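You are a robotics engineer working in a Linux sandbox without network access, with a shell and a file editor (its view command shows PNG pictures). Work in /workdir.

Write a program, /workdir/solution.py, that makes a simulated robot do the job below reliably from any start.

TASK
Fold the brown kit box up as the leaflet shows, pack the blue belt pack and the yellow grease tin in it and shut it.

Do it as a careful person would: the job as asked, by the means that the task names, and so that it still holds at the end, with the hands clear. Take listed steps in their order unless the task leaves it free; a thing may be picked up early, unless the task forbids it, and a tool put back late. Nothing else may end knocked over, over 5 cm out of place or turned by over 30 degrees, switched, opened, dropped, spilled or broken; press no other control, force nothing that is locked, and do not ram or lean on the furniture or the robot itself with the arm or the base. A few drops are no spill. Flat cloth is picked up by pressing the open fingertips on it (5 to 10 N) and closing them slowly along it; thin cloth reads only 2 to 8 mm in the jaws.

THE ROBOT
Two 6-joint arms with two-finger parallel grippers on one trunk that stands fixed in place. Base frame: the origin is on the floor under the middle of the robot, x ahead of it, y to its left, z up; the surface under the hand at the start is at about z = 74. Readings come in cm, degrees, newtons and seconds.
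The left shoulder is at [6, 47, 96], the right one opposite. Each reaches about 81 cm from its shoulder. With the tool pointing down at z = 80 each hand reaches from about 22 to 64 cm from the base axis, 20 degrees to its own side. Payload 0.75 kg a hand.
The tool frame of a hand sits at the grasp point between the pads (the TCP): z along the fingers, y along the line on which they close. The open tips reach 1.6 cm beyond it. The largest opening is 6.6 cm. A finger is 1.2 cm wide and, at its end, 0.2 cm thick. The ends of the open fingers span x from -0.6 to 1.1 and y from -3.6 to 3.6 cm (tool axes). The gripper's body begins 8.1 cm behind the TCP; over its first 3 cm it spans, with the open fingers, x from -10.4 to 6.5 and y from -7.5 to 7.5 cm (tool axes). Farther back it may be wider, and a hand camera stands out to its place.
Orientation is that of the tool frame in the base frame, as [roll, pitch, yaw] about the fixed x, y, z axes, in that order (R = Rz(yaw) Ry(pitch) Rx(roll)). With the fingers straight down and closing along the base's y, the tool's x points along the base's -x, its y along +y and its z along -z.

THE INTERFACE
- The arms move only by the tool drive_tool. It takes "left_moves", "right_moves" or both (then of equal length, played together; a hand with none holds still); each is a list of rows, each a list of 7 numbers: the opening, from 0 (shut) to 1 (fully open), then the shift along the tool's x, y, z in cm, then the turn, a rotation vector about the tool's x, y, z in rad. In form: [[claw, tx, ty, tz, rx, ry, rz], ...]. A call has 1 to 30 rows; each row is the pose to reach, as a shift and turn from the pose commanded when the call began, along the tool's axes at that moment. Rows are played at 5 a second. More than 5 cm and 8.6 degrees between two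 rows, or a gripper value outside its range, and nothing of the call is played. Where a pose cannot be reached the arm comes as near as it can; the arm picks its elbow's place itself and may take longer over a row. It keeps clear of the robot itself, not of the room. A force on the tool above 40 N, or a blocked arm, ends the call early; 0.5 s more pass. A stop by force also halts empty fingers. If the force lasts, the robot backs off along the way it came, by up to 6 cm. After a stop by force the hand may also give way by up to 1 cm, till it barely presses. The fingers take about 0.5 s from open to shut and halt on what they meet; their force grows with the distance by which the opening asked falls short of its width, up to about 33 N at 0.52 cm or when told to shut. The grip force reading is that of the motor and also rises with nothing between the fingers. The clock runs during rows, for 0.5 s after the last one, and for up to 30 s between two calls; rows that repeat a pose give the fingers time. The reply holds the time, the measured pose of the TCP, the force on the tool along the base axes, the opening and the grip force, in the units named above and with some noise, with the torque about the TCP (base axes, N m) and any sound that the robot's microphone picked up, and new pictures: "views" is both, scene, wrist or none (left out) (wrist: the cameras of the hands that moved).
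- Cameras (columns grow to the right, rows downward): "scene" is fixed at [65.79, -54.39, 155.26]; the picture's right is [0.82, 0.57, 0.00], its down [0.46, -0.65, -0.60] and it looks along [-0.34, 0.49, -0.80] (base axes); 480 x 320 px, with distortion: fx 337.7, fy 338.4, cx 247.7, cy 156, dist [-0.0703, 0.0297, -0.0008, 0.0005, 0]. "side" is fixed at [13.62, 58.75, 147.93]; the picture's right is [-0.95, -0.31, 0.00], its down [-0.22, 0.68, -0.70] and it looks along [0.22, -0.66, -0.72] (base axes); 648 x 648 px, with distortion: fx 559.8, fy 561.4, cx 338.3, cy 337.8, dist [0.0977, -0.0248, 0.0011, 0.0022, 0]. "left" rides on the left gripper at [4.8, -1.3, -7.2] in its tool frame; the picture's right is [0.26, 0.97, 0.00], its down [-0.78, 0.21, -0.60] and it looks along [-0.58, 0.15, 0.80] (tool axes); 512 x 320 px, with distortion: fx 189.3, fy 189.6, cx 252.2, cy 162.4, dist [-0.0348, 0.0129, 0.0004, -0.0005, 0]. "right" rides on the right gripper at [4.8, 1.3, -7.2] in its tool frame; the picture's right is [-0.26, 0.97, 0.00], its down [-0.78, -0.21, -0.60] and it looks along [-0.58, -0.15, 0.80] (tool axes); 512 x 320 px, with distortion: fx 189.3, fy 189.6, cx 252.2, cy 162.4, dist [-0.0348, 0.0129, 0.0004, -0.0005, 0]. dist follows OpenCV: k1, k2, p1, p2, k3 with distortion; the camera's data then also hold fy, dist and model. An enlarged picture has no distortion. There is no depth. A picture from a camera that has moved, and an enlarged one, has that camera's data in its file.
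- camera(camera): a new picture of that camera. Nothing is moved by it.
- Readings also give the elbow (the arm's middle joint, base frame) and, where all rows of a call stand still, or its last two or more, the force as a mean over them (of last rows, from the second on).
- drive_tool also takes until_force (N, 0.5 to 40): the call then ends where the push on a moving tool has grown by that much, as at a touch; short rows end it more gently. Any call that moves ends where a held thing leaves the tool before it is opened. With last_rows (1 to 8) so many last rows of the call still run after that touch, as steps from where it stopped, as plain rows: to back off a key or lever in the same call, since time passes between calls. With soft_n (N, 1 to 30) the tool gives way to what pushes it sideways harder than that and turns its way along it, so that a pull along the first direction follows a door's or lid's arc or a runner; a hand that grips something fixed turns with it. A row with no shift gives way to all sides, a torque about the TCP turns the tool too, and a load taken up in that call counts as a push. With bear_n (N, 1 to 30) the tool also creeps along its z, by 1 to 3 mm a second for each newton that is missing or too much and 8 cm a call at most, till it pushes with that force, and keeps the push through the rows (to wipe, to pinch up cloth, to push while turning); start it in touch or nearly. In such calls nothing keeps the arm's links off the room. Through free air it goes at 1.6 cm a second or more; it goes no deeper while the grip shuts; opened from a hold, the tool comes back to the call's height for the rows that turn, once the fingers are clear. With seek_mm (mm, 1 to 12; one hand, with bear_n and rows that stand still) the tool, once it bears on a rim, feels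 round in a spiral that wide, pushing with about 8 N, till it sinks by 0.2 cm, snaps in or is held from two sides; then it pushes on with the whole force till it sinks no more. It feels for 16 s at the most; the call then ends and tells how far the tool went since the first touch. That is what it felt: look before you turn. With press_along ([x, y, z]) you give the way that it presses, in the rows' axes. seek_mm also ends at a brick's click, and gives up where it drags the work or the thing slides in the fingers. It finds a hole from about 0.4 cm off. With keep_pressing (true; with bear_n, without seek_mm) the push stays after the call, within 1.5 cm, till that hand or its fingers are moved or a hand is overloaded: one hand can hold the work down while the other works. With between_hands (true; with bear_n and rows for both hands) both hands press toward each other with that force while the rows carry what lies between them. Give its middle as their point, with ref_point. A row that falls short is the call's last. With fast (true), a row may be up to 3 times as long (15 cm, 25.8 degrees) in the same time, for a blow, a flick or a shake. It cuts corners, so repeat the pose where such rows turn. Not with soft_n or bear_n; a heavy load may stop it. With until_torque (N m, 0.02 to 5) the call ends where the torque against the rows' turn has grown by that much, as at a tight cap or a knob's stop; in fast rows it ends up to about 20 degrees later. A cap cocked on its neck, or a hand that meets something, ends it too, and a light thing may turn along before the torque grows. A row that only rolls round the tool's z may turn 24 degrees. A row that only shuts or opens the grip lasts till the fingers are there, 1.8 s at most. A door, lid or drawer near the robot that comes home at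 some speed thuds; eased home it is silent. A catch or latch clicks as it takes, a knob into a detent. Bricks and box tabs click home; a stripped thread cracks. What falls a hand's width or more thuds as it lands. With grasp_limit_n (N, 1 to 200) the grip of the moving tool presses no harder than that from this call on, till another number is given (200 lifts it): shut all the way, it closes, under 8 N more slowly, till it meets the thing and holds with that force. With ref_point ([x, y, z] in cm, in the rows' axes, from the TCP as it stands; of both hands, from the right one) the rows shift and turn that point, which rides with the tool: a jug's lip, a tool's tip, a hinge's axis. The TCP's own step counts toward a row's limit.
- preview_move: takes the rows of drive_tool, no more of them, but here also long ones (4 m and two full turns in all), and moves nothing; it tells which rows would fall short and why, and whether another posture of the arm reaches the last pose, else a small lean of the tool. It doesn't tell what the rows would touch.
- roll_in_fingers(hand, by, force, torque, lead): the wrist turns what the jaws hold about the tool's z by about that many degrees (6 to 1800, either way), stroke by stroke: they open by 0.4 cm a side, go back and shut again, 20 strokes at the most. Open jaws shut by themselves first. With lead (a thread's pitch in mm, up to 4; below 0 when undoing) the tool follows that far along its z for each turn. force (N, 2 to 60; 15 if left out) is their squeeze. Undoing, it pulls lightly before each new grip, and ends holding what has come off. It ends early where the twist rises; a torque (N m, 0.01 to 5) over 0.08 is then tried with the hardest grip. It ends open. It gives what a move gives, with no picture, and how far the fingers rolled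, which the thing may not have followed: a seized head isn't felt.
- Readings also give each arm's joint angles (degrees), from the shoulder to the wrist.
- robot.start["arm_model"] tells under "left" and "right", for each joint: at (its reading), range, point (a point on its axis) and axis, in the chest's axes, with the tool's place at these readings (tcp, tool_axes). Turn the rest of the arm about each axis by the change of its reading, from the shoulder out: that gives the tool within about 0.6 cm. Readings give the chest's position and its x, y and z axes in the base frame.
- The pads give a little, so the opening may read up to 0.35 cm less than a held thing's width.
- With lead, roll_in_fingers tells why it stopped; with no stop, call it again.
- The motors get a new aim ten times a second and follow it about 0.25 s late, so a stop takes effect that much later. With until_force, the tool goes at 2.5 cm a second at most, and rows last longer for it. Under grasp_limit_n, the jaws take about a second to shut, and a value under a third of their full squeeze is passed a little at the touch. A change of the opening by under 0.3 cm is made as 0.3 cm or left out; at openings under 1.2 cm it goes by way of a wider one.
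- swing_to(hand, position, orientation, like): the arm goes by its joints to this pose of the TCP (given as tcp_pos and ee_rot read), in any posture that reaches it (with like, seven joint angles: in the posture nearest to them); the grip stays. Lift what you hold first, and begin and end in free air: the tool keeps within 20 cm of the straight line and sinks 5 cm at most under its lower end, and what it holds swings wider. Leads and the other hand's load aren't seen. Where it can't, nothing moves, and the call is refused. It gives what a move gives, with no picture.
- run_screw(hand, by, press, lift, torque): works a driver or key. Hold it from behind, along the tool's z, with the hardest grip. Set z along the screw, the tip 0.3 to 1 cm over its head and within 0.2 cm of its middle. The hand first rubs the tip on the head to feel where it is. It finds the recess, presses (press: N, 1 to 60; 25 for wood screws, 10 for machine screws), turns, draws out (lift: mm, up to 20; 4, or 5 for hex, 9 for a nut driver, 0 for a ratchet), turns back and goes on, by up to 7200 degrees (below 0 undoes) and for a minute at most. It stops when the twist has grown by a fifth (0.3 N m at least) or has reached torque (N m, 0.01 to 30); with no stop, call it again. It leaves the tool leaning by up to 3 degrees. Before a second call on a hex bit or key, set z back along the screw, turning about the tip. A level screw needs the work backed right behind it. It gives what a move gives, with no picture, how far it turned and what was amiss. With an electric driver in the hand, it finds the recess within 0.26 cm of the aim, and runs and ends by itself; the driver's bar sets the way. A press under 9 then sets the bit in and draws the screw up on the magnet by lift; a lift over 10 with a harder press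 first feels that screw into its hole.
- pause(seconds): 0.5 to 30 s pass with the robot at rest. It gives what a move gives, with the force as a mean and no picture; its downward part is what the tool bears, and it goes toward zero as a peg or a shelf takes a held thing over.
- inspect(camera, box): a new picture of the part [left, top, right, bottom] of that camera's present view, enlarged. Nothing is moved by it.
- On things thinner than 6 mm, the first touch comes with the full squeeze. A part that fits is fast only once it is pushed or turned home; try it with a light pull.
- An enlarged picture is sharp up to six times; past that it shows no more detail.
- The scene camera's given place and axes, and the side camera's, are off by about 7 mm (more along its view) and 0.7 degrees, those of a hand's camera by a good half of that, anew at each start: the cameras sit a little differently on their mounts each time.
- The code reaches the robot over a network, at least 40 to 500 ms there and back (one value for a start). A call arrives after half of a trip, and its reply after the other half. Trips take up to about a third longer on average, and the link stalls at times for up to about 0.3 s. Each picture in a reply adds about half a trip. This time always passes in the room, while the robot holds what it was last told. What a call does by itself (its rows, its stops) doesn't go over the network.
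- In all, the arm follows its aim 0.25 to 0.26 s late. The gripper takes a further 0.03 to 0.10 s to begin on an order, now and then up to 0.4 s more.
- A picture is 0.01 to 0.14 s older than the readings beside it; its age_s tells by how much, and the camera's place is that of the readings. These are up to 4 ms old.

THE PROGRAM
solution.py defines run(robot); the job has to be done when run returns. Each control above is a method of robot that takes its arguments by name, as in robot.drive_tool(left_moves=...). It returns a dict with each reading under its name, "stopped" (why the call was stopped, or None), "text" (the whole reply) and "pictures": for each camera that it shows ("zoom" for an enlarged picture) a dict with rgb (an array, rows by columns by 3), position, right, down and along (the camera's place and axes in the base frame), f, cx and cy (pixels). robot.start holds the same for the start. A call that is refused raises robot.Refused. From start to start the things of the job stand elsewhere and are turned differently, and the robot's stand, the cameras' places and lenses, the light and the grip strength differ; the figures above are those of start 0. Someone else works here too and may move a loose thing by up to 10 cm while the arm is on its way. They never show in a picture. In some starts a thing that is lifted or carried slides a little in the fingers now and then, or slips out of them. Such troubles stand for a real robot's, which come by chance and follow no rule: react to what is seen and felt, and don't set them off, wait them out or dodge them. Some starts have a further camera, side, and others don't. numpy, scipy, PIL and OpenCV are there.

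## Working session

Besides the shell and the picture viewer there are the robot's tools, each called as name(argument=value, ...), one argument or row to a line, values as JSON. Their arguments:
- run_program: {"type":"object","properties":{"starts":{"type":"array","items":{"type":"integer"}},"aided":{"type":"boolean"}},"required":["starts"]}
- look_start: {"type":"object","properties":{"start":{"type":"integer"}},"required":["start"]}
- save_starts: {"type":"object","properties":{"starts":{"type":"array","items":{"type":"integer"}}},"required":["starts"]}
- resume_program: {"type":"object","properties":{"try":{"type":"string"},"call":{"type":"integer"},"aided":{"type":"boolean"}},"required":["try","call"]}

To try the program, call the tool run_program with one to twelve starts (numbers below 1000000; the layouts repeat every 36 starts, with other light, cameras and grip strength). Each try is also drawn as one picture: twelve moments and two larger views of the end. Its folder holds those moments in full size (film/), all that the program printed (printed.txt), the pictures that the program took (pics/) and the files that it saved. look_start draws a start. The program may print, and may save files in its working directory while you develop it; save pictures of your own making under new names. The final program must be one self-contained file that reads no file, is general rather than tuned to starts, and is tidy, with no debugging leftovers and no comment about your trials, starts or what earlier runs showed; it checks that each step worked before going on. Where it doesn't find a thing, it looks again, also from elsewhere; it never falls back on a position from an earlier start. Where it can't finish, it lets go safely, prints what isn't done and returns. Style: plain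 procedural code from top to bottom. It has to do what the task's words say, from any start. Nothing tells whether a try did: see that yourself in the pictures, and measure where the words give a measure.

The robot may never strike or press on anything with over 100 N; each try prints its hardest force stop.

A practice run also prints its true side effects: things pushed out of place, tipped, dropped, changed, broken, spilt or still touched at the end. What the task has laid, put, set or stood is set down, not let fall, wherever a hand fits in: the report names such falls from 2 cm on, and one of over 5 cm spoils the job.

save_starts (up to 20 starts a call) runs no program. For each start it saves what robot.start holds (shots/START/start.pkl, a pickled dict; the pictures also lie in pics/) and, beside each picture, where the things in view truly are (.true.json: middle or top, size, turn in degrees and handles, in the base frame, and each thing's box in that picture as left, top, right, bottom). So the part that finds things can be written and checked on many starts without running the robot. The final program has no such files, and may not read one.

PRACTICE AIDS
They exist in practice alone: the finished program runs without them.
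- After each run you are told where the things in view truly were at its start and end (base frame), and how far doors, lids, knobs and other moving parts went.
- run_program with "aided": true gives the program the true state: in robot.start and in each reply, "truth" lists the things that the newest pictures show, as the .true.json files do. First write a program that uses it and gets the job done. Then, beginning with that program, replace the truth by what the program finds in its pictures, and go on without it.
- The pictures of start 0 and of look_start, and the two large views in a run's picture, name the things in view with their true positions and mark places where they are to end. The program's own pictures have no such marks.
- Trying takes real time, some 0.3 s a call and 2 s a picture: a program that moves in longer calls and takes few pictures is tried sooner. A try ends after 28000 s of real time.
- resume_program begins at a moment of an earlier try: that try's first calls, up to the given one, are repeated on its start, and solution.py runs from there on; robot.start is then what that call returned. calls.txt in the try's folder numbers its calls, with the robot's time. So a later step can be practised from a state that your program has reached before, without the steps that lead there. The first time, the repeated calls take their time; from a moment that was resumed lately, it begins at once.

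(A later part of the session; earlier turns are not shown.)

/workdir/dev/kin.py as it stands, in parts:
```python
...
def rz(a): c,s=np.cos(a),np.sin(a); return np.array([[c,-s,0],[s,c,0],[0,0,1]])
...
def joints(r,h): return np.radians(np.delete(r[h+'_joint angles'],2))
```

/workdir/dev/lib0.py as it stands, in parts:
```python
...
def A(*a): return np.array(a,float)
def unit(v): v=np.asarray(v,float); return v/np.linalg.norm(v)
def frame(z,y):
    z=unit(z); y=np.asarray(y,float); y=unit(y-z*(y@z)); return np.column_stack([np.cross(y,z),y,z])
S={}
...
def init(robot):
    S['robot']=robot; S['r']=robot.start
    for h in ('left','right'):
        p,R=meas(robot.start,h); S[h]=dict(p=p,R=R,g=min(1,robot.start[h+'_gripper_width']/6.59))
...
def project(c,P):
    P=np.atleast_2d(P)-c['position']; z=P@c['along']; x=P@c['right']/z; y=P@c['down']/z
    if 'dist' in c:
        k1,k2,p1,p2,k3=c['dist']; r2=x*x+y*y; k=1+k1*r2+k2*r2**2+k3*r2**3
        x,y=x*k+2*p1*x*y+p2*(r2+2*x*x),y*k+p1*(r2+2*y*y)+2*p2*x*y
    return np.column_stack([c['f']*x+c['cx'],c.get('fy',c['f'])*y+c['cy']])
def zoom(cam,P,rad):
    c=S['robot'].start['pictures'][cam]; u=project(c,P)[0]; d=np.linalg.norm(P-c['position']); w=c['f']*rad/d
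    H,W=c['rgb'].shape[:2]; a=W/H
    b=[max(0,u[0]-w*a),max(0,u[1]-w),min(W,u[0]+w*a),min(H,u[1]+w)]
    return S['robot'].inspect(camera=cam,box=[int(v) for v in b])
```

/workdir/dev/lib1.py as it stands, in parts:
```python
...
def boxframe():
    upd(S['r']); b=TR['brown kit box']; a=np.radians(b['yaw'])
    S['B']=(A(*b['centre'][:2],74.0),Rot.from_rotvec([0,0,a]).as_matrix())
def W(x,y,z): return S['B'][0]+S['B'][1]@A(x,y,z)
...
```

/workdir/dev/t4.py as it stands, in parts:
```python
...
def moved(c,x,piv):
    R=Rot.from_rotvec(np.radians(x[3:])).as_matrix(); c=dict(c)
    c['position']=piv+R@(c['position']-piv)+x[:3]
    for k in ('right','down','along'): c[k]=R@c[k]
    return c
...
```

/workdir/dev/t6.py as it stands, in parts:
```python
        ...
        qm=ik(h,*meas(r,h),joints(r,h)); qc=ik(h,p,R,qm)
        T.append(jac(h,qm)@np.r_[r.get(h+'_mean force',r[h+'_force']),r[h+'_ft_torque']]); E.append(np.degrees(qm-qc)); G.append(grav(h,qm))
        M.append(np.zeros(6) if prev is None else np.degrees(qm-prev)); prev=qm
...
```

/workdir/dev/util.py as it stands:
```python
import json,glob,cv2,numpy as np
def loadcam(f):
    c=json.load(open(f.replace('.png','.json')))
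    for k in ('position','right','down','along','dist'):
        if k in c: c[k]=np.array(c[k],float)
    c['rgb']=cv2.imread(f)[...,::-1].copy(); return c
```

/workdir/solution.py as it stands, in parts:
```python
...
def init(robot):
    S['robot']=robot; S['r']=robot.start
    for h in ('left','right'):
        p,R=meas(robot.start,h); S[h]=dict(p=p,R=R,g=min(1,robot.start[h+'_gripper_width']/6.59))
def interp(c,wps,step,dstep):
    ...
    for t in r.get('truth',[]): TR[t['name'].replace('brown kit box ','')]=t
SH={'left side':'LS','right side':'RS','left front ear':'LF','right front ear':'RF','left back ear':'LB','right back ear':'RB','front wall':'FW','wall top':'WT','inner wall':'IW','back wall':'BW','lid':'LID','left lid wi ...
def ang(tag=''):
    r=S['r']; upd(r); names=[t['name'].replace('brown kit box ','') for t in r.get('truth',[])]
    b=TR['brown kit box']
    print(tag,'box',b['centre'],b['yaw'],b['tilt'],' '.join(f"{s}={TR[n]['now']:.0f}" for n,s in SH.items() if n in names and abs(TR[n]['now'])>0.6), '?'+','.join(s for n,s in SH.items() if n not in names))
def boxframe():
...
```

```bash
cd /workdir; python3 -c "
import pickle,numpy as np
for s in range(36):
    d=pickle.load(open(f'shots/{s}/start.pkl','rb'))
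    print(s,*[f\"{c} {d['pictures'][c]['position'].round().tolist()} f{d['pictures'][c]['f']:.0f} {d['pictures'][c]['rgb'].shape[:2]}\" for c in ('scene','side')],'L',d['pictures']['left']['f'],d['pictures']['left']['rgb'].shape[:2],np.round(d['left_tcp_pos']).tolist(),np.round(d['right_tcp_pos']).tolist())
" | sed 's/\.0//g'
```

```text
0 scene [66, -54, 155] f338 (320, 480) side [14, 59, 148] f560 (648, 648) L 189.3 (320, 512) [34, 10, 98] [36, -22, 105]
1 scene [-13, -41, 154] f343 (320, 480) side [-20, 98, 220] f883 (648, 648) L 189.3 (320, 512) [38, 16, 97] [32, -15, 102]
2 scene [51, 51, 162] f352 (320, 480) side [2, -12, 180] f695 (648, 648) L 189.3 (320, 512) [29, 1, 106] [40, -42, 100]
3 scene [25, 72, 139] f309 (320, 480) side [79, -61, 137] f590 (648, 648) L 189.3 (320, 512) [28, 6, 106] [38, -30, 103]
4 scene [13, -59, 162] f332 (320, 480) side [73, 96, 156] f883 (648, 648) L 189.3 (320, 512) [29, 0, 104] [41, -42, 105]
5 scene [62, 49, 148] f302 (320, 480) side [9, 81, 172] f883 (648, 648) L 189.3 (320, 512) [29, -3, 94] [34, -37, 106]
6 scene [15, 85, 136] f306 (320, 480) side [-2, 148, 174] f883 (648, 648) L 189.3 (320, 512) [35, 22, 104] [32, -14, 106]
7 scene [-68, 62, 206] f410 (320, 480) side [-6, -71, 192] f883 (648, 648) L 189.3 (320, 512) [34, 9, 98] [36, -27, 104]
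8 scene [18, 76, 137] f356 (320, 480) side [4, 141, 173] f883 (648, 648) L 189.3 (320, 512) [35, 3, 103] [36, -36, 101]
9 scene [65, -62, 135] f371 (320, 480) side [91, 9, 158] f502 (648, 648) L 189.3 (320, 512) [31, 17, 106] [33, -14, 100]
10 scene [16, 90, 182] f410 (320, 480) side [10, -42, 156] f768 (648, 648) L 189.3 (320, 512) [32, 15, 107] [33, -11, 98]
11 scene [55, -50, 132] f408 (320, 480) side [121, -26, 150] f883 (648, 648) L 189.3 (320, 512) [41, 31, 103] [29, -3, 104]
12 scene [23, 80, 135] f410 (320, 480) side [-19, -60, 135] f678 (648, 648) L 189.3 (320, 512) [34, 9, 102] [43, -35, 101]
13 scene [21, 79, 135] f410 (320, 480) side [15, 144, 172] f883 (648, 648) L 189.3 (320, 512) [33, 12, 100] [45, -26, 99]
14 scene [-31, -68, 221] f410 (320, 480) side [59, -43, 157] f688 (648, 648) L 189.3 (320, 512) [34, 9, 103] [33, -25, 105]
15 scene [31, 70, 140] f296 (320, 480) side [69, 131, 183] f883 (648, 648) L 189.3 (320, 512) [35, 6, 101] [36, -22, 102]
16 scene [27, 105, 154] f410 (320, 480) side [2, -46, 163] f801 (648, 648) L 189.3 (320, 512) [35, 3, 101] [43, -41, 103]
17 scene [16, 76, 133] f346 (320, 480) side [4, 140, 169] f883 (648, 648) L 189.3 (320, 512) [34, 8, 102] [47, -35, 99]
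18 scene [64, -53, 145] f355 (320, 480) side [90, 11, 155] f582 (648, 648) L 189.3 (320, 512) [36, 21, 102] [33, -12, 104]
19 scene [-11, -35, 152] f404 (320, 480) side [13, 71, 135] f683 (648, 648) L 189.3 (320, 512) [40, 11, 96] [45, -32, 101]
20 scene [27, -76, 132] f410 (320, 480) side [-56, 143, 212] f883 (648, 648) L 189.3 (320, 512) [35, 4, 99] [34, -24, 107]
21 scene [-24, 67, 157] f339 (320, 480) side [-64, 109, 204] f883 (648, 648) L 189.3 (320, 512) [39, 62, 94] [30, -33, 104]
22 scene [68, 53, 144] f301 (320, 480) side [13, 5, 175] f516 (648, 648) L 189.3 (320, 512) [34, 9, 103] [36, -29, 97]
23 scene [42, -76, 141] f347 (320, 480) side [12, -17, 176] f637 (648, 648) L 189.3 (320, 512) [28, 5, 107] [36, -22, 106]
24 scene [8, -50, 162] f341 (320, 480) side [67, 59, 145] f679 (648, 648) L 189.3 (320, 512) [35, 5, 98] [42, -38, 104]
25 scene [54, 69, 134] f336 (320, 480) side [-36, 113, 173] f883 (648, 648) L 189.3 (320, 512) [35, 4, 99] [41, -33, 104]
26 scene [31, 69, 149] f279 (320, 480) side [5, -77, 165] f579 (648, 648) L 189.3 (320, 512) [39, 15, 97] [30, -74, 99]
27 scene [76, -75, 161] f410 (320, 480) side [115, -24, 161] f437 (648, 648) L 189.3 (320, 512) [38, 25, 99] [36, -68, 97]
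28 scene [30, -72, 133] f380 (320, 480) side [-43, 117, 169] f883 (648, 648) L 189.3 (320, 512) [37, 19, 98] [31, -17, 106]
29 scene [20, -23, 181] f265 (320, 480) side [75, 72, 139] f780 (648, 648) L 189.3 (320, 512) [28, 7, 106] [31, -16, 105]
30 scene [18, 84, 177] f410 (320, 480) side [-8, -52, 147] f834 (648, 648) L 189.3 (320, 512) [35, 4, 103] [45, -33, 99]
31 scene [34, 56, 148] f297 (320, 480) side [69, -46, 156] f694 (648, 648) L 189.3 (320, 512) [29, 3, 105] [37, -33, 104]
32 scene [20, 64, 147] f306 (320, 480) side [59, 122, 194] f883 (648, 648) L 189.3 (320, 512) [29, 1, 107] [31, -35, 100]
33 scene [13, -93, 151] f410 (320, 480) side [12, 77, 134] f674 (648, 648) L 189.3 (320, 512) [32, 14, 102] [32, -15, 104]
34 scene [-7, 93, 154] f410 (320, 480) side [-91, 112, 215] f883 (648, 648) L 189.3 (320, 512) [34, 8, 103] [45, -39, 102]
35 scene [-23, -53, 147] f410 (320, 480) side [-40, 68, 168] f773 (648, 648) L 189.3 (320, 512) [29, 2, 106] [37, -27, 97]
```

```bash
cd /workdir; cat > dev/e5.py <<'E'
def swing(h,p,R,**kw):
    r=S['robot'].swing_to(hand=h,position=[float(v) for v in p],orientation=[float(v) for v in Rot.from_matrix(R).as_euler('xyz',degrees=True)],**kw); S['r']=r
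    S[h]['p'],S[h]['R']=p,R; return r
def run(robot):
    init(robot); boxframe()
    D=frame([0,0,-1],[0,1,0])
    swing('left',A(35,60,103),D); swing('right',A(30,-50,103),D)
    for P,r in ((W(0,6,0),28),(W(0,-9,0),15),(W(0,21,0),15),(W(8,-13,0),8),(W(8,13,0),8),(W(8,25,0),8)):
        zoom('side',P,r)
E
cat dev/lib0.py dev/kin.py dev/lib1.py dev/e5.py > solution.py
```

```text
(no output)
```

run_program(
  starts=[23],
  aided=true,
)

```text
start 23: the program ran to its end; ended at 9 s after 8 calls; force stops 0; side effects: none; picture: runs/008_start23/film.png
truly, at the start (base frame, cm): brown kit box middle [36.5, 3.2, 74.1], turned 11.0 degrees; blue belt pack middle [40.3, -35.9, 75.0], turned 58.0 degrees; brown kit box inside top [36.5, 3.4, 74.3], turned 11.0 degrees; yellow grease tin middle [55.9, -21.4, 75.0], turned -32.0 degrees; brown kit box left side middle [24.9, 1.0, 74.1], turned to 0.0 degrees (shut 90.0, open 0.0); brown kit box inner wall middle [39.5, -12.8, 74.1], turned to -0.0 degrees (shut 90.0, open 0.0); brown kit box left back ear middle [23.0, 11.1, 74.1], turned to 0.0 degrees (shut 90.0, open 0.0); brown kit box back wall middle [34.6, 13.3, 74.1], turned to -0.0 degrees (shut 90.0, open 0.0); brown kit box wall top middle [38.9, -9.9, 74.1], turned to -0.0 degrees (shut 90.0, open 0.0); brown kit box left front ear middle [26.8, -9.0, 74.1], turned to -0.0 degrees (shut 90.0, open 0.0); brown kit box front wall middle [38.4, -7.0, 74.1], turned to -0.0 degrees (shut 90.0, open 0.0); brown kit box left lid wing middle [22.2, 21.3, 74.1], turned to 0.0 degrees (shut 90.0, open 0.0); brown kit box lid middle [32.8, 23.0, 74.1], turned to 0.0 degrees (shut 90.0, open 0.0); brown kit box right side middle [48.1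, 5.4, 74.1], turned to 0.0 degrees (shut 90.0, open 0.0); brown kit box right back ear middle [46.2, 15.4, 74.1], turned to 0.0 degrees (shut 90.0, open 0.0); brown kit box right front ear middle [50.0, -4.7, 74.1], turned to -0.0 degrees (shut 90.0, open 0.0)
truly, at the end (base frame, cm): brown kit box middle [36.5, 3.2, 74.1], turned 11.0 degrees; blue belt pack middle [40.3, -35.9, 75.0], turned 58.0 degrees; brown kit box inside top [36.5, 3.4, 74.3], turned 11.0 degrees; yellow grease tin middle [55.9, -21.4, 75.0], turned -32.0 degrees; brown kit box lid flap middle [31.1, 32.2, 74.1], turned to 0.0 degrees (shut 90.0, open 0.0)
truly, parts that move: brown kit box left side turns from 90 (shut) to 0 (open) degrees: 0 at the start, 0 to 0 on the way, 0 at the end; brown kit box inner wall turns from 90 (shut) to 0 (open) degrees: -0 at the start, -0 to -0 on the way, -0 at the end; brown kit box left back ear turns from 90 (shut) to 0 (open) degrees: 0 at the start, 0 to 0 on the way, 0 at the end; brown kit box back wall turns from 90 (shut) to 0 (open) degrees: -0 at the start, -0 to -0 on the way, -0 at the end; brown kit box wall top turns from 90 (shut) to 0 (open) degrees: -0 at the start, -0 to -0 on the way, -0 at the end; brown kit box left front ear turns from 90 (shut) to 0 (open) degrees: -0 at the start, -0 to -0 on the way, -0 at the end; brown kit box front wall turns from 90 (shut) to 0 (open) degrees: -0 at the start, -0 to -0 on the way, -0 at the end; brown kit box left lid wing turns from 90 (shut) to 0 (open) degrees: 0 at the start, 0 to 0 on the way, 0 at the end
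```

```bash
cd /workdir; cat > dev/t7.py <<'E'
exec(open('dev/t4.py').read().split("if __name__")[0])
import sys; sys.path.insert(0,'dev')
from util import *
fs=sorted(glob.glob(sorted(glob.glob('runs/*'))[-1]+'/pics/*zoom.png')); C=[loadcam(f) for f in fs]
a=np.arctan2(39.5-32.8,23+12.8); B=rz(a); O=A(36.5,3.2,74)
# crease lines: (point, dir)
cre=[((s*9.15,-6),(s*9.15,6)) for s in(1,-1)]+[((s*8.7,15),(s*8.7,25)) for s in(1,-1)]+[((-8,y),(8,y)) for y in (7.65,12.96,27.25)]+[((-3,-7.66),(3,-7.66)),((-8,-13.3),(8,-13.3))]+[((s*10,t*7.32),(s*14,t*7.32)) for s in (1,-1) for t in (1,-1)]
x=np.zeros(6)
for it in range(4):
    obs=[]
    for c in C[1:3]:
        cc=moved(c,x,O); lum=cv2.GaussianBlur(c['rgb'].astype(np.float32).sum(2),(0,0),2)
        for p,q in cre:
            p,q=A(*p,.3),A(*q,.3); d=unit(q-p); n=A(d[1],-d[0],0); w=1.6 if it==0 else 0.9
            for t0 in (0,.5):
                ts=np.linspace(t0,t0+.5,30); ss=np.arange(-w,w,0.02)
                Pw=O+(p+ts[:,None,None]*(q-p)+ss[None,:,None]*n)@B.T
                u=project(cc,Pw.reshape(-1,3))
                if u.min()<0 or u.max()>647: continue
                pr=map_coordinates(lum,[u[:,1],u[:,0]],order=1).reshape(30,-1).mean(0)
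                if pr.min()<150: continue
                pr=pr-np.linspace(pr[0],pr[-1],len(pr)); wt=np.clip(pr.min()*.35-pr,0,None)
                Pm=p+(t0+.25)*(q-p); obs.append((c,project(cc,O+B@(Pm+n*(ss@wt/wt.sum())))[0],Pm,n))
    def back(cc,u):
        d=cc['along']+cc['right']*(u[0]-cc['cx'])/cc['f']+cc['down']*(u[1]-cc['cy'])/cc['f']; return B.T@(cc['position']+d*(74.3-cc['position'][2])/d[2]-O)
    r=least_squares(lambda y:np.r_[[(back(moved(c,y,O),u)-Pm)@n/.03 for c,u,Pm,n in obs],y/1.0],x,loss='soft_l1'); x=r.x
print(x,r.fun*.03)
k=40
U,V=np.meshgrid(np.arange(-20,33,1/k),np.arange(0,15.5,1/k)); im=None
for c in C:
    u=project(moved(c,x,O),(O+np.stack([V,U,V*0+.3],-1)@B.T).reshape(-1,3)).reshape(*U.shape,2).astype(np.float32)
    o=cv2.remap(c['rgb'],u[...,0],u[...,1],cv2.INTER_CUBIC)
    if im is None: im=o
    else: m=cv2.erode((o.sum(2)>0).astype(np.uint8),np.ones((9,9)))>0; im[m]=o[m]
im=np.ascontiguousarray(im[...,::-1])
br=im[...,2].astype(float)-im[...,0]; m=(cv2.GaussianBlur(br,(0,0),1.5)>0.5*np.median(br[100:300,800:1000])).astype(np.uint8)
cs,_=cv2.findContours(m,cv2.RETR_LIST,cv2.CHAIN_APPROX_NONE)
for c in cs:
    if len(c)>150: print([(round(p[1]/k,2),round(p[0]/k-20,2)) for p in cv2.approxPolyDP(c,2.5,True)[:,0].tolist()])
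cv2.imwrite('v/a.png',im)
E
python3 dev/t7.py
```

```text
[ 0.36 -0.42  0.27 -0.09 -0.23 -0.22] [ 0.03 -0.   -0.    0.08  0.11 -0.14 -0.15  0.02 -0.01  0.02  0.01  0.01  0.   -0.02  0.03 -0.03  0.04 -0.01 -0.01 -0.   -0.01  0.01 -0.01  0.01 -0.   -0.01 -0.01]
[(3.25, -7.3), (3.33, -6.88), (6.95, -6.93), (6.95, -7.32), (6.78, -7.38), (3.33, -7.38)]
[(0.0, -18.85), (3.35, -18.88), (3.6, -19.18), (6.62, -19.18), (6.9, -18.88), (8.65, -18.85), (8.93, -13.22), (9.38, -13.07), (9.4, -8.97), (9.38, -8.32), (9.22, -7.88), (9.32, -7.47), (9.5, -7.47), (9.57, -7.57), (9.57, -13.3), (9.65, -13.43), (13.3, -13.43), (14.35, -11.45), (14.32, -7.55), (14.5, -7.45), (14.55, -7.1), (14.57, 6.18), (14.5, 7.3), (14.32, 7.38), (14.32, 11.27), (13.3, 13.25), (9.57, 13.25), (9.55, 7.38), (9.32, 7.3), (9.2, 7.57), (9.2, 12.92), (8.8, 13.02), (8.85, 13.55), (9.65, 13.73), (10.53, 14.3), (11.43, 15.27), (12.38, 16.73), (13.25, 18.48), (13.25, 24.7), (13.2, 24.83), (8.8, 26.6), (8.78, 27.17), (8.68, 27.27), (8.28, 27.27), (8.2, 27.38), (7.05, 31.7), (0.0, 31.7)]
```

View /workdir/v/a.png

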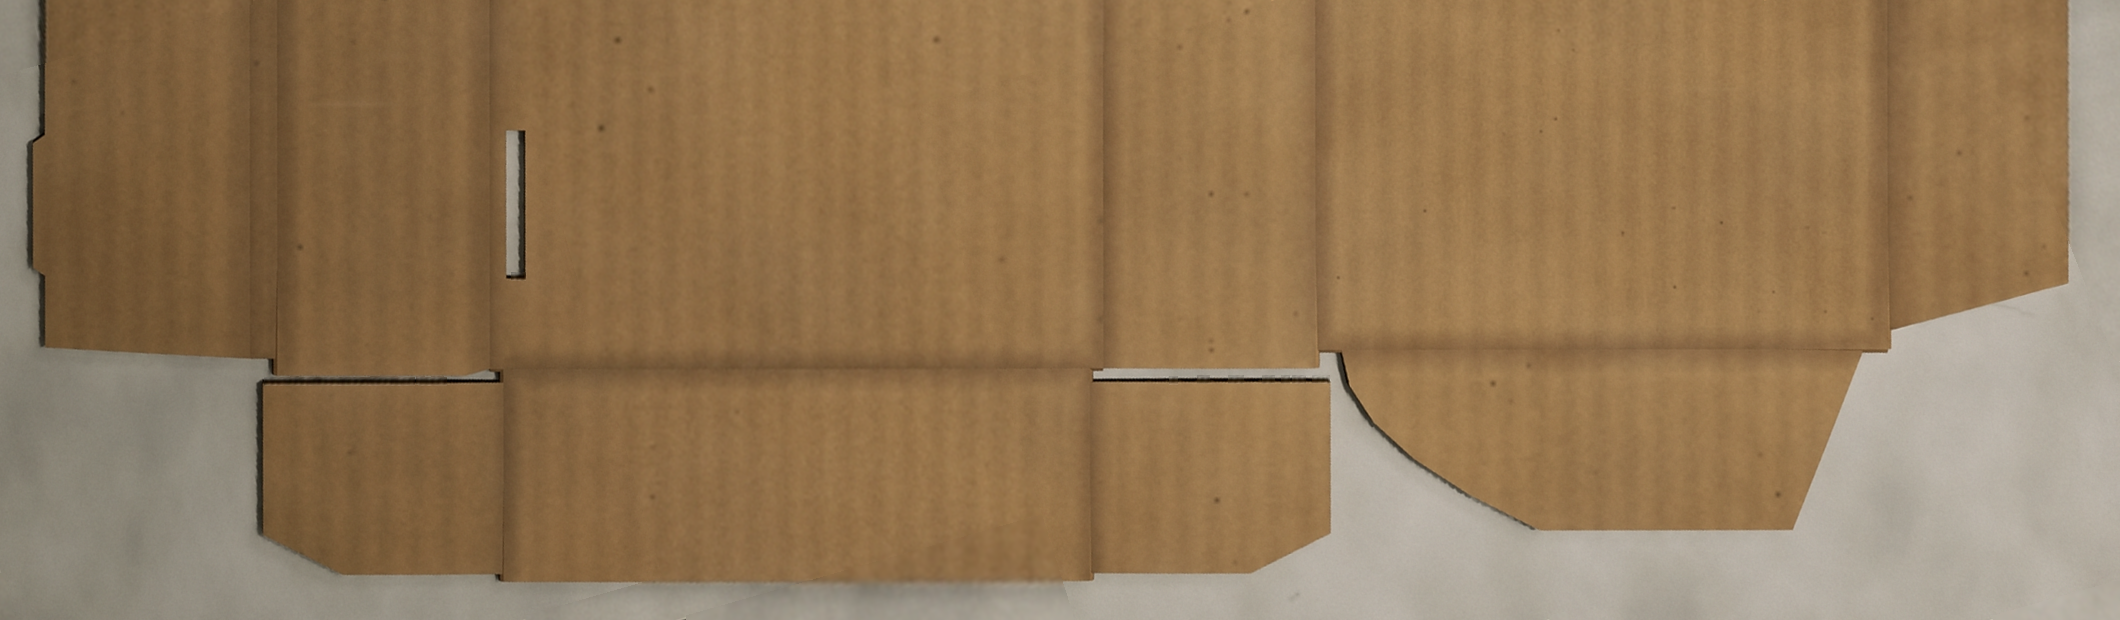

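```bash
mkdir -p /workdir/src; cd /workdir; cat > src/a_base.py <<'E'
"""Fold the kit box, pack the belt pack and the grease tin in it, and shut it.

Lengths are in cm. The box frame has its origin under the middle of the box's
floor, x toward the right side wall, y toward the lid and z up.
"""
from types import SimpleNamespace

import cv2
import numpy as np
from scipy.ndimage import map_coordinates
from scipy.optimize import least_squares
from scipy.spatial.transform import Rotation

TABLE = 74.0
HANDS = ("left", "right")
SIGN = {"left": -1, "right": 1}
UP = np.array([0.0, 0.0, 1.0])

now = SimpleNamespace()  # all that is known of the robot and the work


class Trouble(Exception):
    """A step that could not be done."""


# ---------------------------------------------------------------- small geometry

def vec(*values):
    return np.array(values, float)


def unit(v):
    v = np.asarray(v, float)
    return v / np.linalg.norm(v)


def cross(a, b):
    return np.array([a[1] * b[2] - a[2] * b[1], a[2] * b[0] - a[0] * b[2], a[0] * b[1] - a[1] * b[0]])


def turn(rotvec):
    return cv2.Rodrigues(np.asarray(rotvec, float))[0]


def rotvec_of(R):
    return Rotation.from_matrix(R).as_rotvec()


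def rot_y(a):
    c, s = np.cos(a), np.sin(a)
    return np.array([[c, 0, s], [0, 1, 0], [-s, 0, c]])


def rot_z(a):
    c, s = np.cos(a), np.sin(a)
    return np.array([[c, -s, 0], [s, c, 0], [0, 0, 1]])


def frame(z, y):
    """Axes with this z, and y as near to the given one as can be."""
    z = unit(z)
    y = unit(np.asarray(y, float) - z * (z @ y))
    return np.column_stack([cross(y, z), y, z])


def leaning(tilt, heading):
    """A direction that leans from straight down toward a heading (degrees)."""
    t, h = np.radians([tilt, heading])
    return vec(np.sin(t) * np.cos(h), np.sin(t) * np.sin(h), -np.cos(t))


# ---------------------------------------------------------------- the arms' geometry

UPPER, BEND, FORE, HAND = 30.585, np.arctan2(5.955, 30), 30.0, 19.97
Q_LOW = np.radians([-175, -104, 2, -175, -105, -175])
Q_HIGH = np.radians([175, 70, 178, 175, 126, 175])
OPENING = 6.6
TIP = vec(0.25, 0, 1.6)  # the end of the shut fingers, in tool axes


def shoulder(hand):
    return vec(6, -47 * SIGN[hand], 96)


def links(hand, q):
    """The TCP, the tool's axes, and a point and an axis for each joint."""
    s, base = SIGN[hand], shoulder(hand)
    waist = rot_z(s * q[0])
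    elbow = base + waist @ rot_y(q[1] + BEND)[:, 2] * UPPER
    fore = waist @ rot_y(q[1] + q[2])
    wrist = elbow + fore[:, 2] * FORE
    rolled = fore @ rot_z(s * q[3])
    R = rolled @ rot_y(q[4]) @ rot_z(s * q[5])
    points = np.array([base, base, elbow, wrist, wrist, wrist])
    axes = np.array([s * UP, waist[:, 1], waist[:, 1], s * fore[:, 2], rolled[:, 1], s * R[:, 2]])
    return wrist + R[:, 2] * HAND, R, points, axes


def forward(hand, q):
    return links(hand, q)[:2]


def inverse(hand, p, R, like=None):
    """The joint angles for a pose (the wrist as in `like`, else bent down), or None."""
    s = SIGN[hand]
    w = p - R[:, 2] * HAND - shoulder(hand)
    d = np.linalg.norm(w)
    if d > UPPER + FORE - 0.01 or d < 8:
        return None
    waist = np.arctan2(w[1], w[0])
    lift = np.arccos(w[2] / d) - np.arccos((UPPER ** 2 + d * d - FORE ** 2) / (2 * UPPER * d)) - BEND
    elbow = np.pi + BEND - np.arccos((UPPER ** 2 + FORE ** 2 - d * d) / (2 * UPPER * FORE))
    M = (rot_z(waist) @ rot_y(lift + elbow)).T @ R
    ways = [vec(s * waist, lift, elbow, s * np.arctan2(k * M[1, 2], k * M[0, 2]),
                k * np.arccos(np.clip(M[2, 2], -1, 1)), s * np.arctan2(k * M[2, 1], -k * M[2, 0]))
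            for k in ((1,) if like is None else (1, -1))]
    return ways[0] if like is None else min(ways, key=lambda q: np.abs(q - like).sum())


def joint_torques(hand, q, force, at=TIP):
    """What a force (N) at a point of the tool asks of each joint (N m)."""
    p, R, points, axes = links(hand, q)
    return np.cross(axes, p + R @ at - points) @ force / 100


def weight_torques(hand, q):
    """What the arm's own weight puts on each joint (N m)."""
    _, R, points, axes = links(hand, q)
    base, elbow, wrist = points[0], points[2], points[3]
    masses = [(0.8, base + 0.7 * (elbow - base), 2), (0.8, elbow + 0.55 * (wrist - elbow), 3),
              (0.85, wrist + R @ vec(-1, 0, 8.5), 6)]
    torque = np.zeros(6)
    for mass, centre, carried_by in masses:
        torque[:carried_by] -= np.cross(axes, centre - points)[:carried_by, 2] * mass * 0.0981
    return torque


E
cat > src/b_box.py <<'E'
# ---------------------------------------------------------------- the box's geometry

CARD = 0.3  # the card's thickness


def make_panels():
    """Each panel of the flat blank: what it hangs on, its crease, the way out from it, its outline."""
    panels = {}

    def add(name, parent, pivot, out, outline):
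        outline = np.array(outline, float)
        if np.sum(outline[:, 0] * np.roll(outline[:, 1], -1) - outline[:, 1] * np.roll(outline[:, 0], -1)) < 0:
            outline = outline[::-1]
        panels[name] = SimpleNamespace(parent=parent, pivot=vec(*pivot, CARD / 2), out=vec(*out, 0),
                                       axis=vec(out[1], -out[0], 0), outline=outline)

    def strip(y0, x0, y1, x1):
        return [(x0, y0), (x1, y1), (-x1, y1), (-x0, y0)]

    add("floor", None, (0, 0), (0, 1), strip(-7.66, 9.15, 7.65, 9.15))
    add("front", "floor", (0, -7.66), (0, -1), strip(-7.66, 9.25, -12.96, 9.25))
    add("top", "front", (0, -12.96), (0, -1), strip(-12.96, 8.9, -13.64, 8.9))
    add("inner", "top", (0, -13.64), (0, -1), strip(-13.64, 8.87, -18.85, 8.6))
    add("back", "floor", (0, 7.65), (0, 1), strip(7.65, 9.2, 12.96, 9.2))
    add("lid", "back", (0, 12.96), (0, 1), strip(12.96, 8.75, 27.25, 8.75))
    add("flap", "lid", (0, 27.25), (0, 1), strip(27.25, 8.25, 31.7, 7.05))
    ear = [(9.55, 7.32), (14.32, 7.32), (14.32, 11.27), (13.3, 13.25), (9.55, 13.25)]
    wing = [(8.7, 13.5), (9.65, 13.73), (10.53, 14.3), (11.43, 15.27), (12.38, 16.73), (13.25, 18.48),
            (13.25, 24.8), (8.7, 26.6)]
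    for s in (1, -1):
        add(("side", s), "floor", (9.15 * s, 0), (s, 0),
            [(9.15 * s, -7.32), (14.5 * s, -7.32), (14.5 * s, 7.32), (9.15 * s, 7.32)])
        for end in (1, -1):
            add(("ear", s, end), ("side", s), (11.9 * s, 7.32 * end), (0, end), [(x * s, y * end) for x, y in ear])
        add(("wing", s), "lid", (8.7 * s, 20), (s, 0), [(x * s, y) for x, y in wing])
    return panels


PANELS = make_panels()


def placements(angles):
    """For each panel the turn and shift that take it from the flat blank to its folded place."""
    placed = {"floor": (np.eye(3), np.zeros(3))}
    for name, panel in PANELS.items():
        if panel.parent:
            R, t = placed[panel.parent]
            fold = turn(panel.axis * np.radians(angles[name]))
            placed[name] = R @ fold, t + R @ (panel.pivot - fold @ panel.pivot)
    return placed


def box_axes(pose=None):
    x, y, yaw = now.box if pose is None else pose
    return rot_z(yaw), vec(x, y, TABLE)


def world(x, y, z):
    """A point of the box frame in the base frame."""
    R, t = box_axes()
    return t + R @ vec(x, y, z)


def way(x, y, z):
    """A direction of the box frame in the base frame."""
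    return box_axes()[0] @ vec(x, y, z)


def in_box(p):
    R, t = box_axes()
    return (p - t) @ R


E
cat > src/c_move.py <<'E'
# ---------------------------------------------------------------- moving the arms

STIFFNESS = vec(100, 265, 227, 78, 37, 10)  # N m per rad
SAG = np.radians([0, 0.145, 0.17, 0.6, 1.0, 1.0])  # rad per N m of the arm's weight
STICK = np.radians([0.22, 0.75, 0.42, 0.15, 0.11, 0.33])  # how far friction holds each joint back


def read_joints(hand):
    """The motors' angles, taken from the TCP's reading since that has more digits."""
    r = now.reading
    rough = np.radians(np.delete(r[hand + "_joint angles"], 2))
    R = Rotation.from_euler("xyz", r[hand + "_ee_rot"], degrees=True).as_matrix()
    fine = inverse(hand, np.array(r[hand + "_tcp_pos"], float), R, rough)
    return fine if fine is not None and np.abs(fine - rough).max() < 0.005 else rough


def true_joints(hand):
    return read_joints(hand) + now.arm[hand].offset


def tip_at(hand, side=0):
    """Where the end of the fingers is: their middle, or the finger on one side."""
    p, R = forward(hand, true_joints(hand))
    return p + R @ (TIP + vec(0, side * now.reading[hand + "_gripper_width"] / 2, 0))


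def take_over(hand):
    """Start following an arm from where it rests; a swing on the spot makes its commanded pose known."""
    arm = now.arm[hand]
    q = read_joints(hand)
    p, R = forward(hand, q - SAG * weight_torques(hand, q))
    now.reading = now.robot.swing_to(hand=hand, position=p.tolist(),
                                     orientation=Rotation.from_matrix(R).as_euler("xyz", degrees=True).tolist())
    arm.commanded = p, R
    arm.q = true_joints(hand)
    arm.drift = np.zeros(6)
    arm.push = np.zeros(3)


def step(q, grip, push=(0, 0, 0)):
    """One row of a path: joint angles, the opening (0 to 1) and a force to exert."""
    return SimpleNamespace(q=q, grip=grip, push=np.asarray(push, float))


def pose_for(tip, R, grip, side=0):
    return tip - R @ (TIP + vec(0, side * grip * OPENING / 2, 0)), R


def line(hand, stops, pace=1.0, start=None):
    """Rows along straight lines through stops: (TCP, axes, opening) or with a force as a fourth."""
    arm = now.arm[hand]
    last = start or step(arm.q, arm.grip, arm.push)
    q, push = last.q, last.push
    p, R = forward(hand, q)
    path = []
    for p1, R1, grip, *force in stops:
        push1 = np.asarray(force[0], float) if force else np.zeros(3)
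        swing = rotvec_of(R.T @ R1)
        n = int(max(np.linalg.norm(p1 - p) / pace, np.degrees(np.linalg.norm(swing)) / min(6, 5 * pace),
                    np.linalg.norm(push1 - push) / 4) - 1e-3) + 1
        for k in np.arange(1, n + 1) / n:
            q = inverse(hand, p + k * (p1 - p), R @ turn(k * swing), q)
            if q is None:
                raise Trouble("the %s hand can't reach" % hand)
            path.append(step(q, grip, push + k * (push1 - push)))
        p, R, push = p1, R1, push1
    return path


def glide(hand, q1, grip, start=None):
    """Rows along a straight line in the joints."""
    q0 = start.q if start else now.arm[hand].q
    poses = [forward(hand, q0 + k * (q1 - q0)) for k in np.linspace(0, 1, 9)]
    far = max(np.linalg.norm(a[0] - b[0]) for a, b in zip(poses, poses[1:])) * 8
    wide = max(np.linalg.norm(rotvec_of(a[1].T @ b[1])) for a, b in zip(poses, poses[1:])) * 8
    n = int(max(far / 3.0, np.degrees(wide) / 6.5)) + 1
    return [step(q0 + k * (q1 - q0), grip) for k in np.arange(1, n + 1) / n]


def aims(hand, path):
    """The poses to command so that the soft, sticking joints follow a path."""
    arm = now.arm[hand]
    out, q, drift = [], arm.q, arm.drift
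    for row in path:
        load = joint_torques(hand, row.q, row.push) / STIFFNESS
        drift = np.clip(drift + (row.q - q) / np.radians(0.1), -1, 1)
        q = row.q
        out.append((*forward(hand, q - arm.offset - SAG * weight_torques(hand, q) - arm.bias
                             + arm.stick * drift + load), drift))
    return out


def play(paths, rest=1, views="none", **options):
    """Play paths of one or both hands together; `rest` more rows let them settle."""
    count = max(len(path) for path in paths.values()) + rest
    paths = {hand: path + path[-1:] * (count - len(path)) for hand, path in paths.items()}
    wanted = {hand: aims(hand, path) for hand, path in paths.items()}
    rows = []
    before = {hand: now.arm[hand].commanded for hand in paths}
    for i in range(count):
        shifts = {h: (wanted[h][i][0] - before[h][0], rotvec_of(before[h][1].T @ wanted[h][i][1])) for h in paths}
        n = int(max(max(np.linalg.norm(d) / 4.8, np.degrees(np.linalg.norm(w)) / 8.3) for d, w in shifts.values())) + 1
        for k in np.arange(1, n + 1) / n:
            rows.append((i, {h: (before[h][0] + k * d, before[h][1] @ turn(k * w)) for h, (d, w) in shifts.items()}))
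        before = rows[-1][1]
    for first in range(0, len(rows), 30):
        part = rows[first:first + 30]
        moves = {}
        for hand, path in paths.items():
            p0, R0 = now.arm[hand].commanded
            moves[hand + "_moves"] = [[float(np.clip(path[i].grip, 0, 1)), *(R0.T @ (poses[hand][0] - p0)).tolist(),
                                       *rotvec_of(R0.T @ poses[hand][1]).tolist()] for i, poses in part]
        now.reading = now.robot.drive_tool(**moves, views=views if first + 30 >= len(rows) else "none", **options)
        i, poses = part[-1]
        for hand, path in paths.items():
            arm = now.arm[hand]
            arm.commanded, arm.drift = poses[hand], wanted[hand][i][2]
            arm.q, arm.grip, arm.push = path[i].q, path[i].grip, path[i].push
        if now.reading["stopped"]:
            return False
    return True


def learn_friction(hand):
    """After a free move, take in how far each joint rests from its aim."""
    arm = now.arm[hand]
    miss = np.clip(true_joints(hand) - arm.q, -0.01, 0.01) * (np.abs(arm.drift) > 0.99)
    arm.bias += 0.25 * miss
    arm.stick = np.clip(arm.stick - 0.2 * miss * arm.drift, 0.3 * STICK, 1.8 * STICK)


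E
cat > src/d_see.py <<'E'
# ---------------------------------------------------------------- seeing the box

def project(cam, points):
    """Pixels of points that are given in the camera's axes."""
    z = np.maximum(points[..., 2], 0.5)
    x, y = points[..., 0] / z, points[..., 1] / z
    if cam.get("dist") is not None:
        k1, k2, p1, p2, k3 = cam["dist"]
        r2 = np.minimum(x * x + y * y, 4)
        k = 1 + r2 * (k1 + r2 * (k2 + r2 * k3))
        x, y = x * k + 2 * p1 * x * y + p2 * (r2 + 2 * x * x), y * k + p1 * (r2 + 2 * y * y) + 2 * p2 * x * y
    return np.stack([cam["f"] * x + cam["cx"], cam.get("fy", cam["f"]) * y + cam["cy"]], -1)


def given_pose(cam):
    return np.array(cam["position"], float), np.column_stack([cam["right"], cam["down"], cam["along"]])


def sample(image, pixels):
    return map_coordinates(image, [pixels[..., 1], pixels[..., 0]], order=1, mode="nearest")


def make_rim():
    """Points along the cut edges of the blank: their panel, place and outward normal."""
    slot = vec(3.27, -7.25, 3.27, -6.8, 6.95, -6.8, 6.95, -7.25).reshape(4, 2)
    loops = [(name, panel.outline) for name, panel in PANELS.items()]
    loops += [("floor", slot), ("floor", (slot * (-1, 1))[::-1])]
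    rim = []
    for index, (name, loop) in enumerate(loops):
        for a, b in zip(loop, np.roll(loop, -1, 0)):
            length = np.linalg.norm(b - a)
            along = (b - a) / length
            out = vec(along[1], -along[0])
            for t in np.arange(0.3, length - 0.2, 0.45):
                p = a + along * t
                beyond = tuple(map(float, p + 0.1 * out))
                joined = index < len(PANELS) and any(
                    cv2.pointPolygonTest(other.outline.astype(np.float32), beyond, False) >= 0
                    for key, other in PANELS.items() if key != name)
                tab = name == "inner" and out[1] < -0.9 and 3.3 < abs(p[0]) < 6.9
                if not joined and not (tab and not 3.7 < abs(p[0]) < 6.5):
                    rim.append((list(PANELS).index(name), [*(p + 0.3 * tab * out), CARD / 2], [*out, 0]))
    return [np.array(column) for column in zip(*rim)]


RIM_PANEL, RIM_POINT, RIM_OUT = make_rim()


E
cat > dev/devlib.py <<'E'
import pickle, time
np.set_printoptions(precision=2, suppress=True, linewidth=200)
LOG=[]
def log(*a):
    with open('log.txt','a') as f: print(*a,file=f)
TR={}
KEY={'left side':('side',-1),'right side':('side',1),'left front ear':('ear',-1,-1),'right front ear':('ear',1,-1),'left back ear':('ear',-1,1),'right back ear':('ear',1,1),'front wall':'front','wall top':'top','inner wall':'inner','back wall':'back','lid':'lid','left lid wing':('wing',-1),'right lid wing':('wing',1),'lid flap':'flap'}
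SH={'left side':'LS','right side':'RS','left front ear':'LF','right front ear':'RF','left back ear':'LB','right back ear':'RB','front wall':'FW','wall top':'WT','inner wall':'IW','back wall':'BW','lid':'LID','left lid wing':'LW','right lid wing':'RW','lid flap':'FL'}
def upd(r=None):
    r=r or now.reading
    for t in r.get('truth',[]): TR[t['name'].replace('brown kit box ','')]=t
    return [t['name'].replace('brown kit box ','') for t in r.get('truth',[])]
def ang(tag=''):
    names=upd()
    if not names: return
    b=TR['brown kit box']
    log('  T',tag,b['centre'],b['yaw'],b['tilt'],' '.join(f"{s}={TR[n]['now']:.0f}"+('' if n in names else '?') for n,s in SH.items() if n in TR and abs(TR[n]['now'])>0.6))
def truebox():
    upd(); b=TR['brown kit box']; c=vec(*b['centre'][:2]); yaw=np.radians(b['yaw'])
    num=0;den=0
    pl=placements({KEY[n]:TR[n]['now'] if n in TR else 0 for n in KEY})
    for n in ('left side','right side','front wall','back wall','lid','inner wall'):
        if n in upd():
            R,t=pl[KEY[n]]; m=rot_z(yaw)@(R@PANELS[KEY[n]].pivot+t); d=vec(*TR[n]['pivot'][:2])-c
            num+=m[0]*d[1]-m[1]*d[0]; den+=m[:2]@m[:2]
    return vec(*c,yaw+(num/den if den>150 else 0))
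def show(tag,hand,side=0):
    r=now.reading; arm=now.arm[hand]; p,R=forward(hand,arm.q); want=p+R@(TIP+vec(0,side*r[hand+'_gripper_width']/2,0))
    log(tag,hand[0],'want',in_box(want),'is',in_box(tip_at(hand,side)),'dq',np.degrees(true_joints(hand)-arm.q).round(1),'F',np.round(vec(*r.get(hand+'_mean force',r[hand+'_force']))@box_axes()[0]),'w',r[hand+'_gripper_width'],r['stopped'] or '')
def zoom(cam,P,rad):
    c=now.fixed[cam]; p,R=given_pose(c); u=project(c,(P-p)@R); w=c['f']*rad/np.linalg.norm(P-p)
    H,W=c['rgb'].shape[:2]; a=W/H
    return now.robot.inspect(camera=cam,box=[int(v) for v in (max(0,u[0]-w*a),max(0,u[1]-w),min(W,u[0]+w*a),min(H,u[1]+w))])
def begin(robot):
    now.robot=robot; now.reading=robot.start
    now.fixed={k:v for k,v in robot.start.get('pictures',{}).items() if k in('scene','side')}
    now.arm={h:SimpleNamespace(offset=np.zeros(6),bias=np.zeros(6),stick=STICK.copy(),grip=1.0) for h in HANDS}
    now.angles={n:0.0 for n in PANELS}
    for h in HANDS: take_over(h)
E
cat > dev/e6.py <<'E'
def run(robot):
    begin(robot); now.box=truebox(); rng=np.random.default_rng(3); data=[]
    home={h:inverse(h,vec(30,-38*SIGN[h],103),frame(-UP,vec(0,1,0))) for h in HANDS}
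    play({h:glide(h,home[h],1) for h in HANDS})
    for h in HANDS:
        s=SIGN[h]; i=0
        while i<22:
            p=world(rng.uniform(-8,10),rng.uniform(-8,12),rng.uniform(5,14))
            R=frame(leaning(rng.uniform(0,50),s*rng.uniform(0,150)),vec(0,1,0))@rot_z(rng.uniform(-1.8,1.8))
            q=inverse(h,p,R)
            if q is None or (q<Q_LOW+.1).any() or (q>Q_HIGH-.06).any() or q[4]<.35 or abs(q[3])>1.3 or p[0]-10*R[0,2]<29: continue
            i+=1
            q0=now.arm[h].q.copy()
            up=inverse(h,p+UP*2,R)
            path=glide(h,up,1); path+=line(h,[(p,R,1)],start=path[-1]) if i%2 else glide(h,q,1,start=path[-1])
            play({h:path},views='wrist'); show(i,h); learn_friction(h)
            data.append((h,read_joints(h),now.arm[h].drift.copy(),now.reading['pictures'][h]))
        log(np.degrees(now.arm[h].bias),np.degrees(now.arm[h].stick))
        play({h:glide(h,home[h],1)})
    pickle.dump((now.box,data),open('data.pkl','wb'))
E
cat > mk.sh <<'E'
#!/bin/bash
cd /workdir; cat src/[a-y]_*.py dev/devlib.py "$@" > solution.py; python3 -m py_compile solution.py
E
cat > lg.sh <<'E'
#!/bin/bash
cd /workdir; d=$(ls -d runs/* | tail -1); cat $d/log.txt
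E
chmod +x mk.sh lg.sh; ./mk.sh dev/e6.py; python3 -c "
exec(open('solution.py').read()); print(len(RIM_PANEL))
exec(open('dev/kin.py').read().replace('A(','vec('))
q=vec(.9,.6,1.2,.3,1,.5); print(weight_torques('left',q))"
```

```text
464
[ 0.    8.74  4.01 -0.12  0.29  0.03]
```

run_program(
  starts=[25],
  aided=true,
)

```text
start 25: the program ran to its end; ended at 196 s after 49 calls; force stops 0; side effects: none; picture: runs/009_start25/film.png
truly, at the start (base frame, cm): brown kit box middle [39.1, 0.1, 74.1], turned 5.0 degrees; blue belt pack middle [40.2, -23.3, 75.0], turned -13.0 degrees; brown kit box inside top [39.1, 0.2, 74.3], turned 5.0 degrees; yellow grease tin middle [42.7, -32.7, 75.0], turned 32.0 degrees; brown kit box back wall middle [38.2, 10.3, 74.1], turned to -0.0 degrees (shut 90.0, open 0.0); brown kit box left side middle [27.4, -1.0, 74.1], turned to 0.0 degrees (shut 90.0, open 0.0); brown kit box left back ear middle [26.4, 9.2, 74.1], turned to 0.0 degrees (shut 90.0, open 0.0); brown kit box front wall middle [40.1, -10.2, 74.1], turned to -0.0 degrees (shut 90.0, open 0.0); brown kit box lid middle [37.3, 20.1, 74.1], turned to 0.0 degrees (shut 90.0, open 0.0); brown kit box right side middle [50.9, 1.2, 74.1], turned to 0.0 degrees (shut 90.0, open 0.0); brown kit box right back ear middle [49.9, 11.4, 74.1], turned to 0.0 degrees (shut 90.0, open 0.0); brown kit box left front ear middle [28.3, -11.2, 74.1], turned to -0.0 degrees (shut 90.0, open 0.0); brown kit box left lid wing middle [26.5, 19.4, 74.1], turned to 0.0 degrees (shut 90.0, open 0.0); brown kit box wall top middle [40.4, -13.2, 74.1], turned to -0.0 degrees (shut 90.0, open 0.0); brown kit box inner wall middle [40.6, -16.1, 74.1],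 turned to -0.0 degrees (shut 90.0, open 0.0); brown kit box right lid wing middle [47.9, 21.4, 74.1], turned to 0.0 degrees (shut 90.0, open 0.0)
truly, at the end (base frame, cm): brown kit box middle [39.1, 0.1, 74.1], turned 5.0 degrees; blue belt pack middle [40.2, -23.3, 75.0], turned -13.0 degrees; brown kit box inside top [39.1, 0.2, 74.3], turned 5.0 degrees; yellow grease tin middle [42.7, -32.7, 75.0], turned 32.0 degrees; brown kit box lid flap middle [36.4, 29.4, 74.1], turned to 0.0 degrees (shut 90.0, open 0.0); brown kit box left lid wing middle [26.5, 19.4, 74.1], turned to 0.0 degrees (shut 90.0, open 0.0); brown kit box lid middle [37.3, 20.1, 74.1], turned to 0.0 degrees (shut 90.0, open 0.0); brown kit box inner wall middle [40.6, -16.1, 74.1], turned to -0.0 degrees (shut 90.0, open 0.0); brown kit box right lid wing middle [47.9, 21.4, 74.1], turned to 0.0 degrees (shut 90.0, open 0.0); brown kit box left front ear middle [28.3, -11.2, 74.1], turned to -0.0 degrees (shut 90.0, open 0.0); brown kit box wall top middle [40.4, -13.2, 74.1], turned to -0.0 degrees (shut 90.0, open 0.0); brown kit box back wall middle [38.2, 10.3, 74.1], turned to -0.0 degrees (shut 90.0, open 0.0); brown kit box left back ear middle [26.4, 9.2, 74.1], turned to 0.0 degrees (shut 90.0, open 0.0); brown kit box front wall middle [40.1, -10.2, 74.1], turned to -0.0 degrees (shut 90.0, open 0.0); brown kit box right back ear middle [49.9, 11.4, 74.1], turned to 0.0 degrees (shut 90.0, open 0.0)
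truly, parts that move: brown kit box back wall turns from 90 (shut) to 0 (open) degrees: -0 at the start, -0 to -0 on the way, -0 at the end; brown kit box left side turns from 90 (shut) to 0 (open) degrees: 0 at the start, 0 to 0 on the way, 0 at the end; brown kit box left back ear turns from 90 (shut) to 0 (open) degrees: 0 at the start, 0 to 0 on the way, 0 at the end; brown kit box front wall turns from 90 (shut) to 0 (open) degrees: -0 at the start, -0 to -0 on the way, -0 at the end; brown kit box lid turns from 90 (shut) to 0 (open) degrees: 0 at the start, 0 to 0 on the way, 0 at the end; brown kit box right side turns from 90 (shut) to 0 (open) degrees: 0 at the start, 0 to 0 on the way, 0 at the end; brown kit box right back ear turns from 90 (shut) to 0 (open) degrees: 0 at the start, 0 to 0 on the way, 0 at the end; brown kit box left front ear turns from 90 (shut) to 0 (open) degrees: -0 at the start, -0 to -0 on the way, -0 at the end
```

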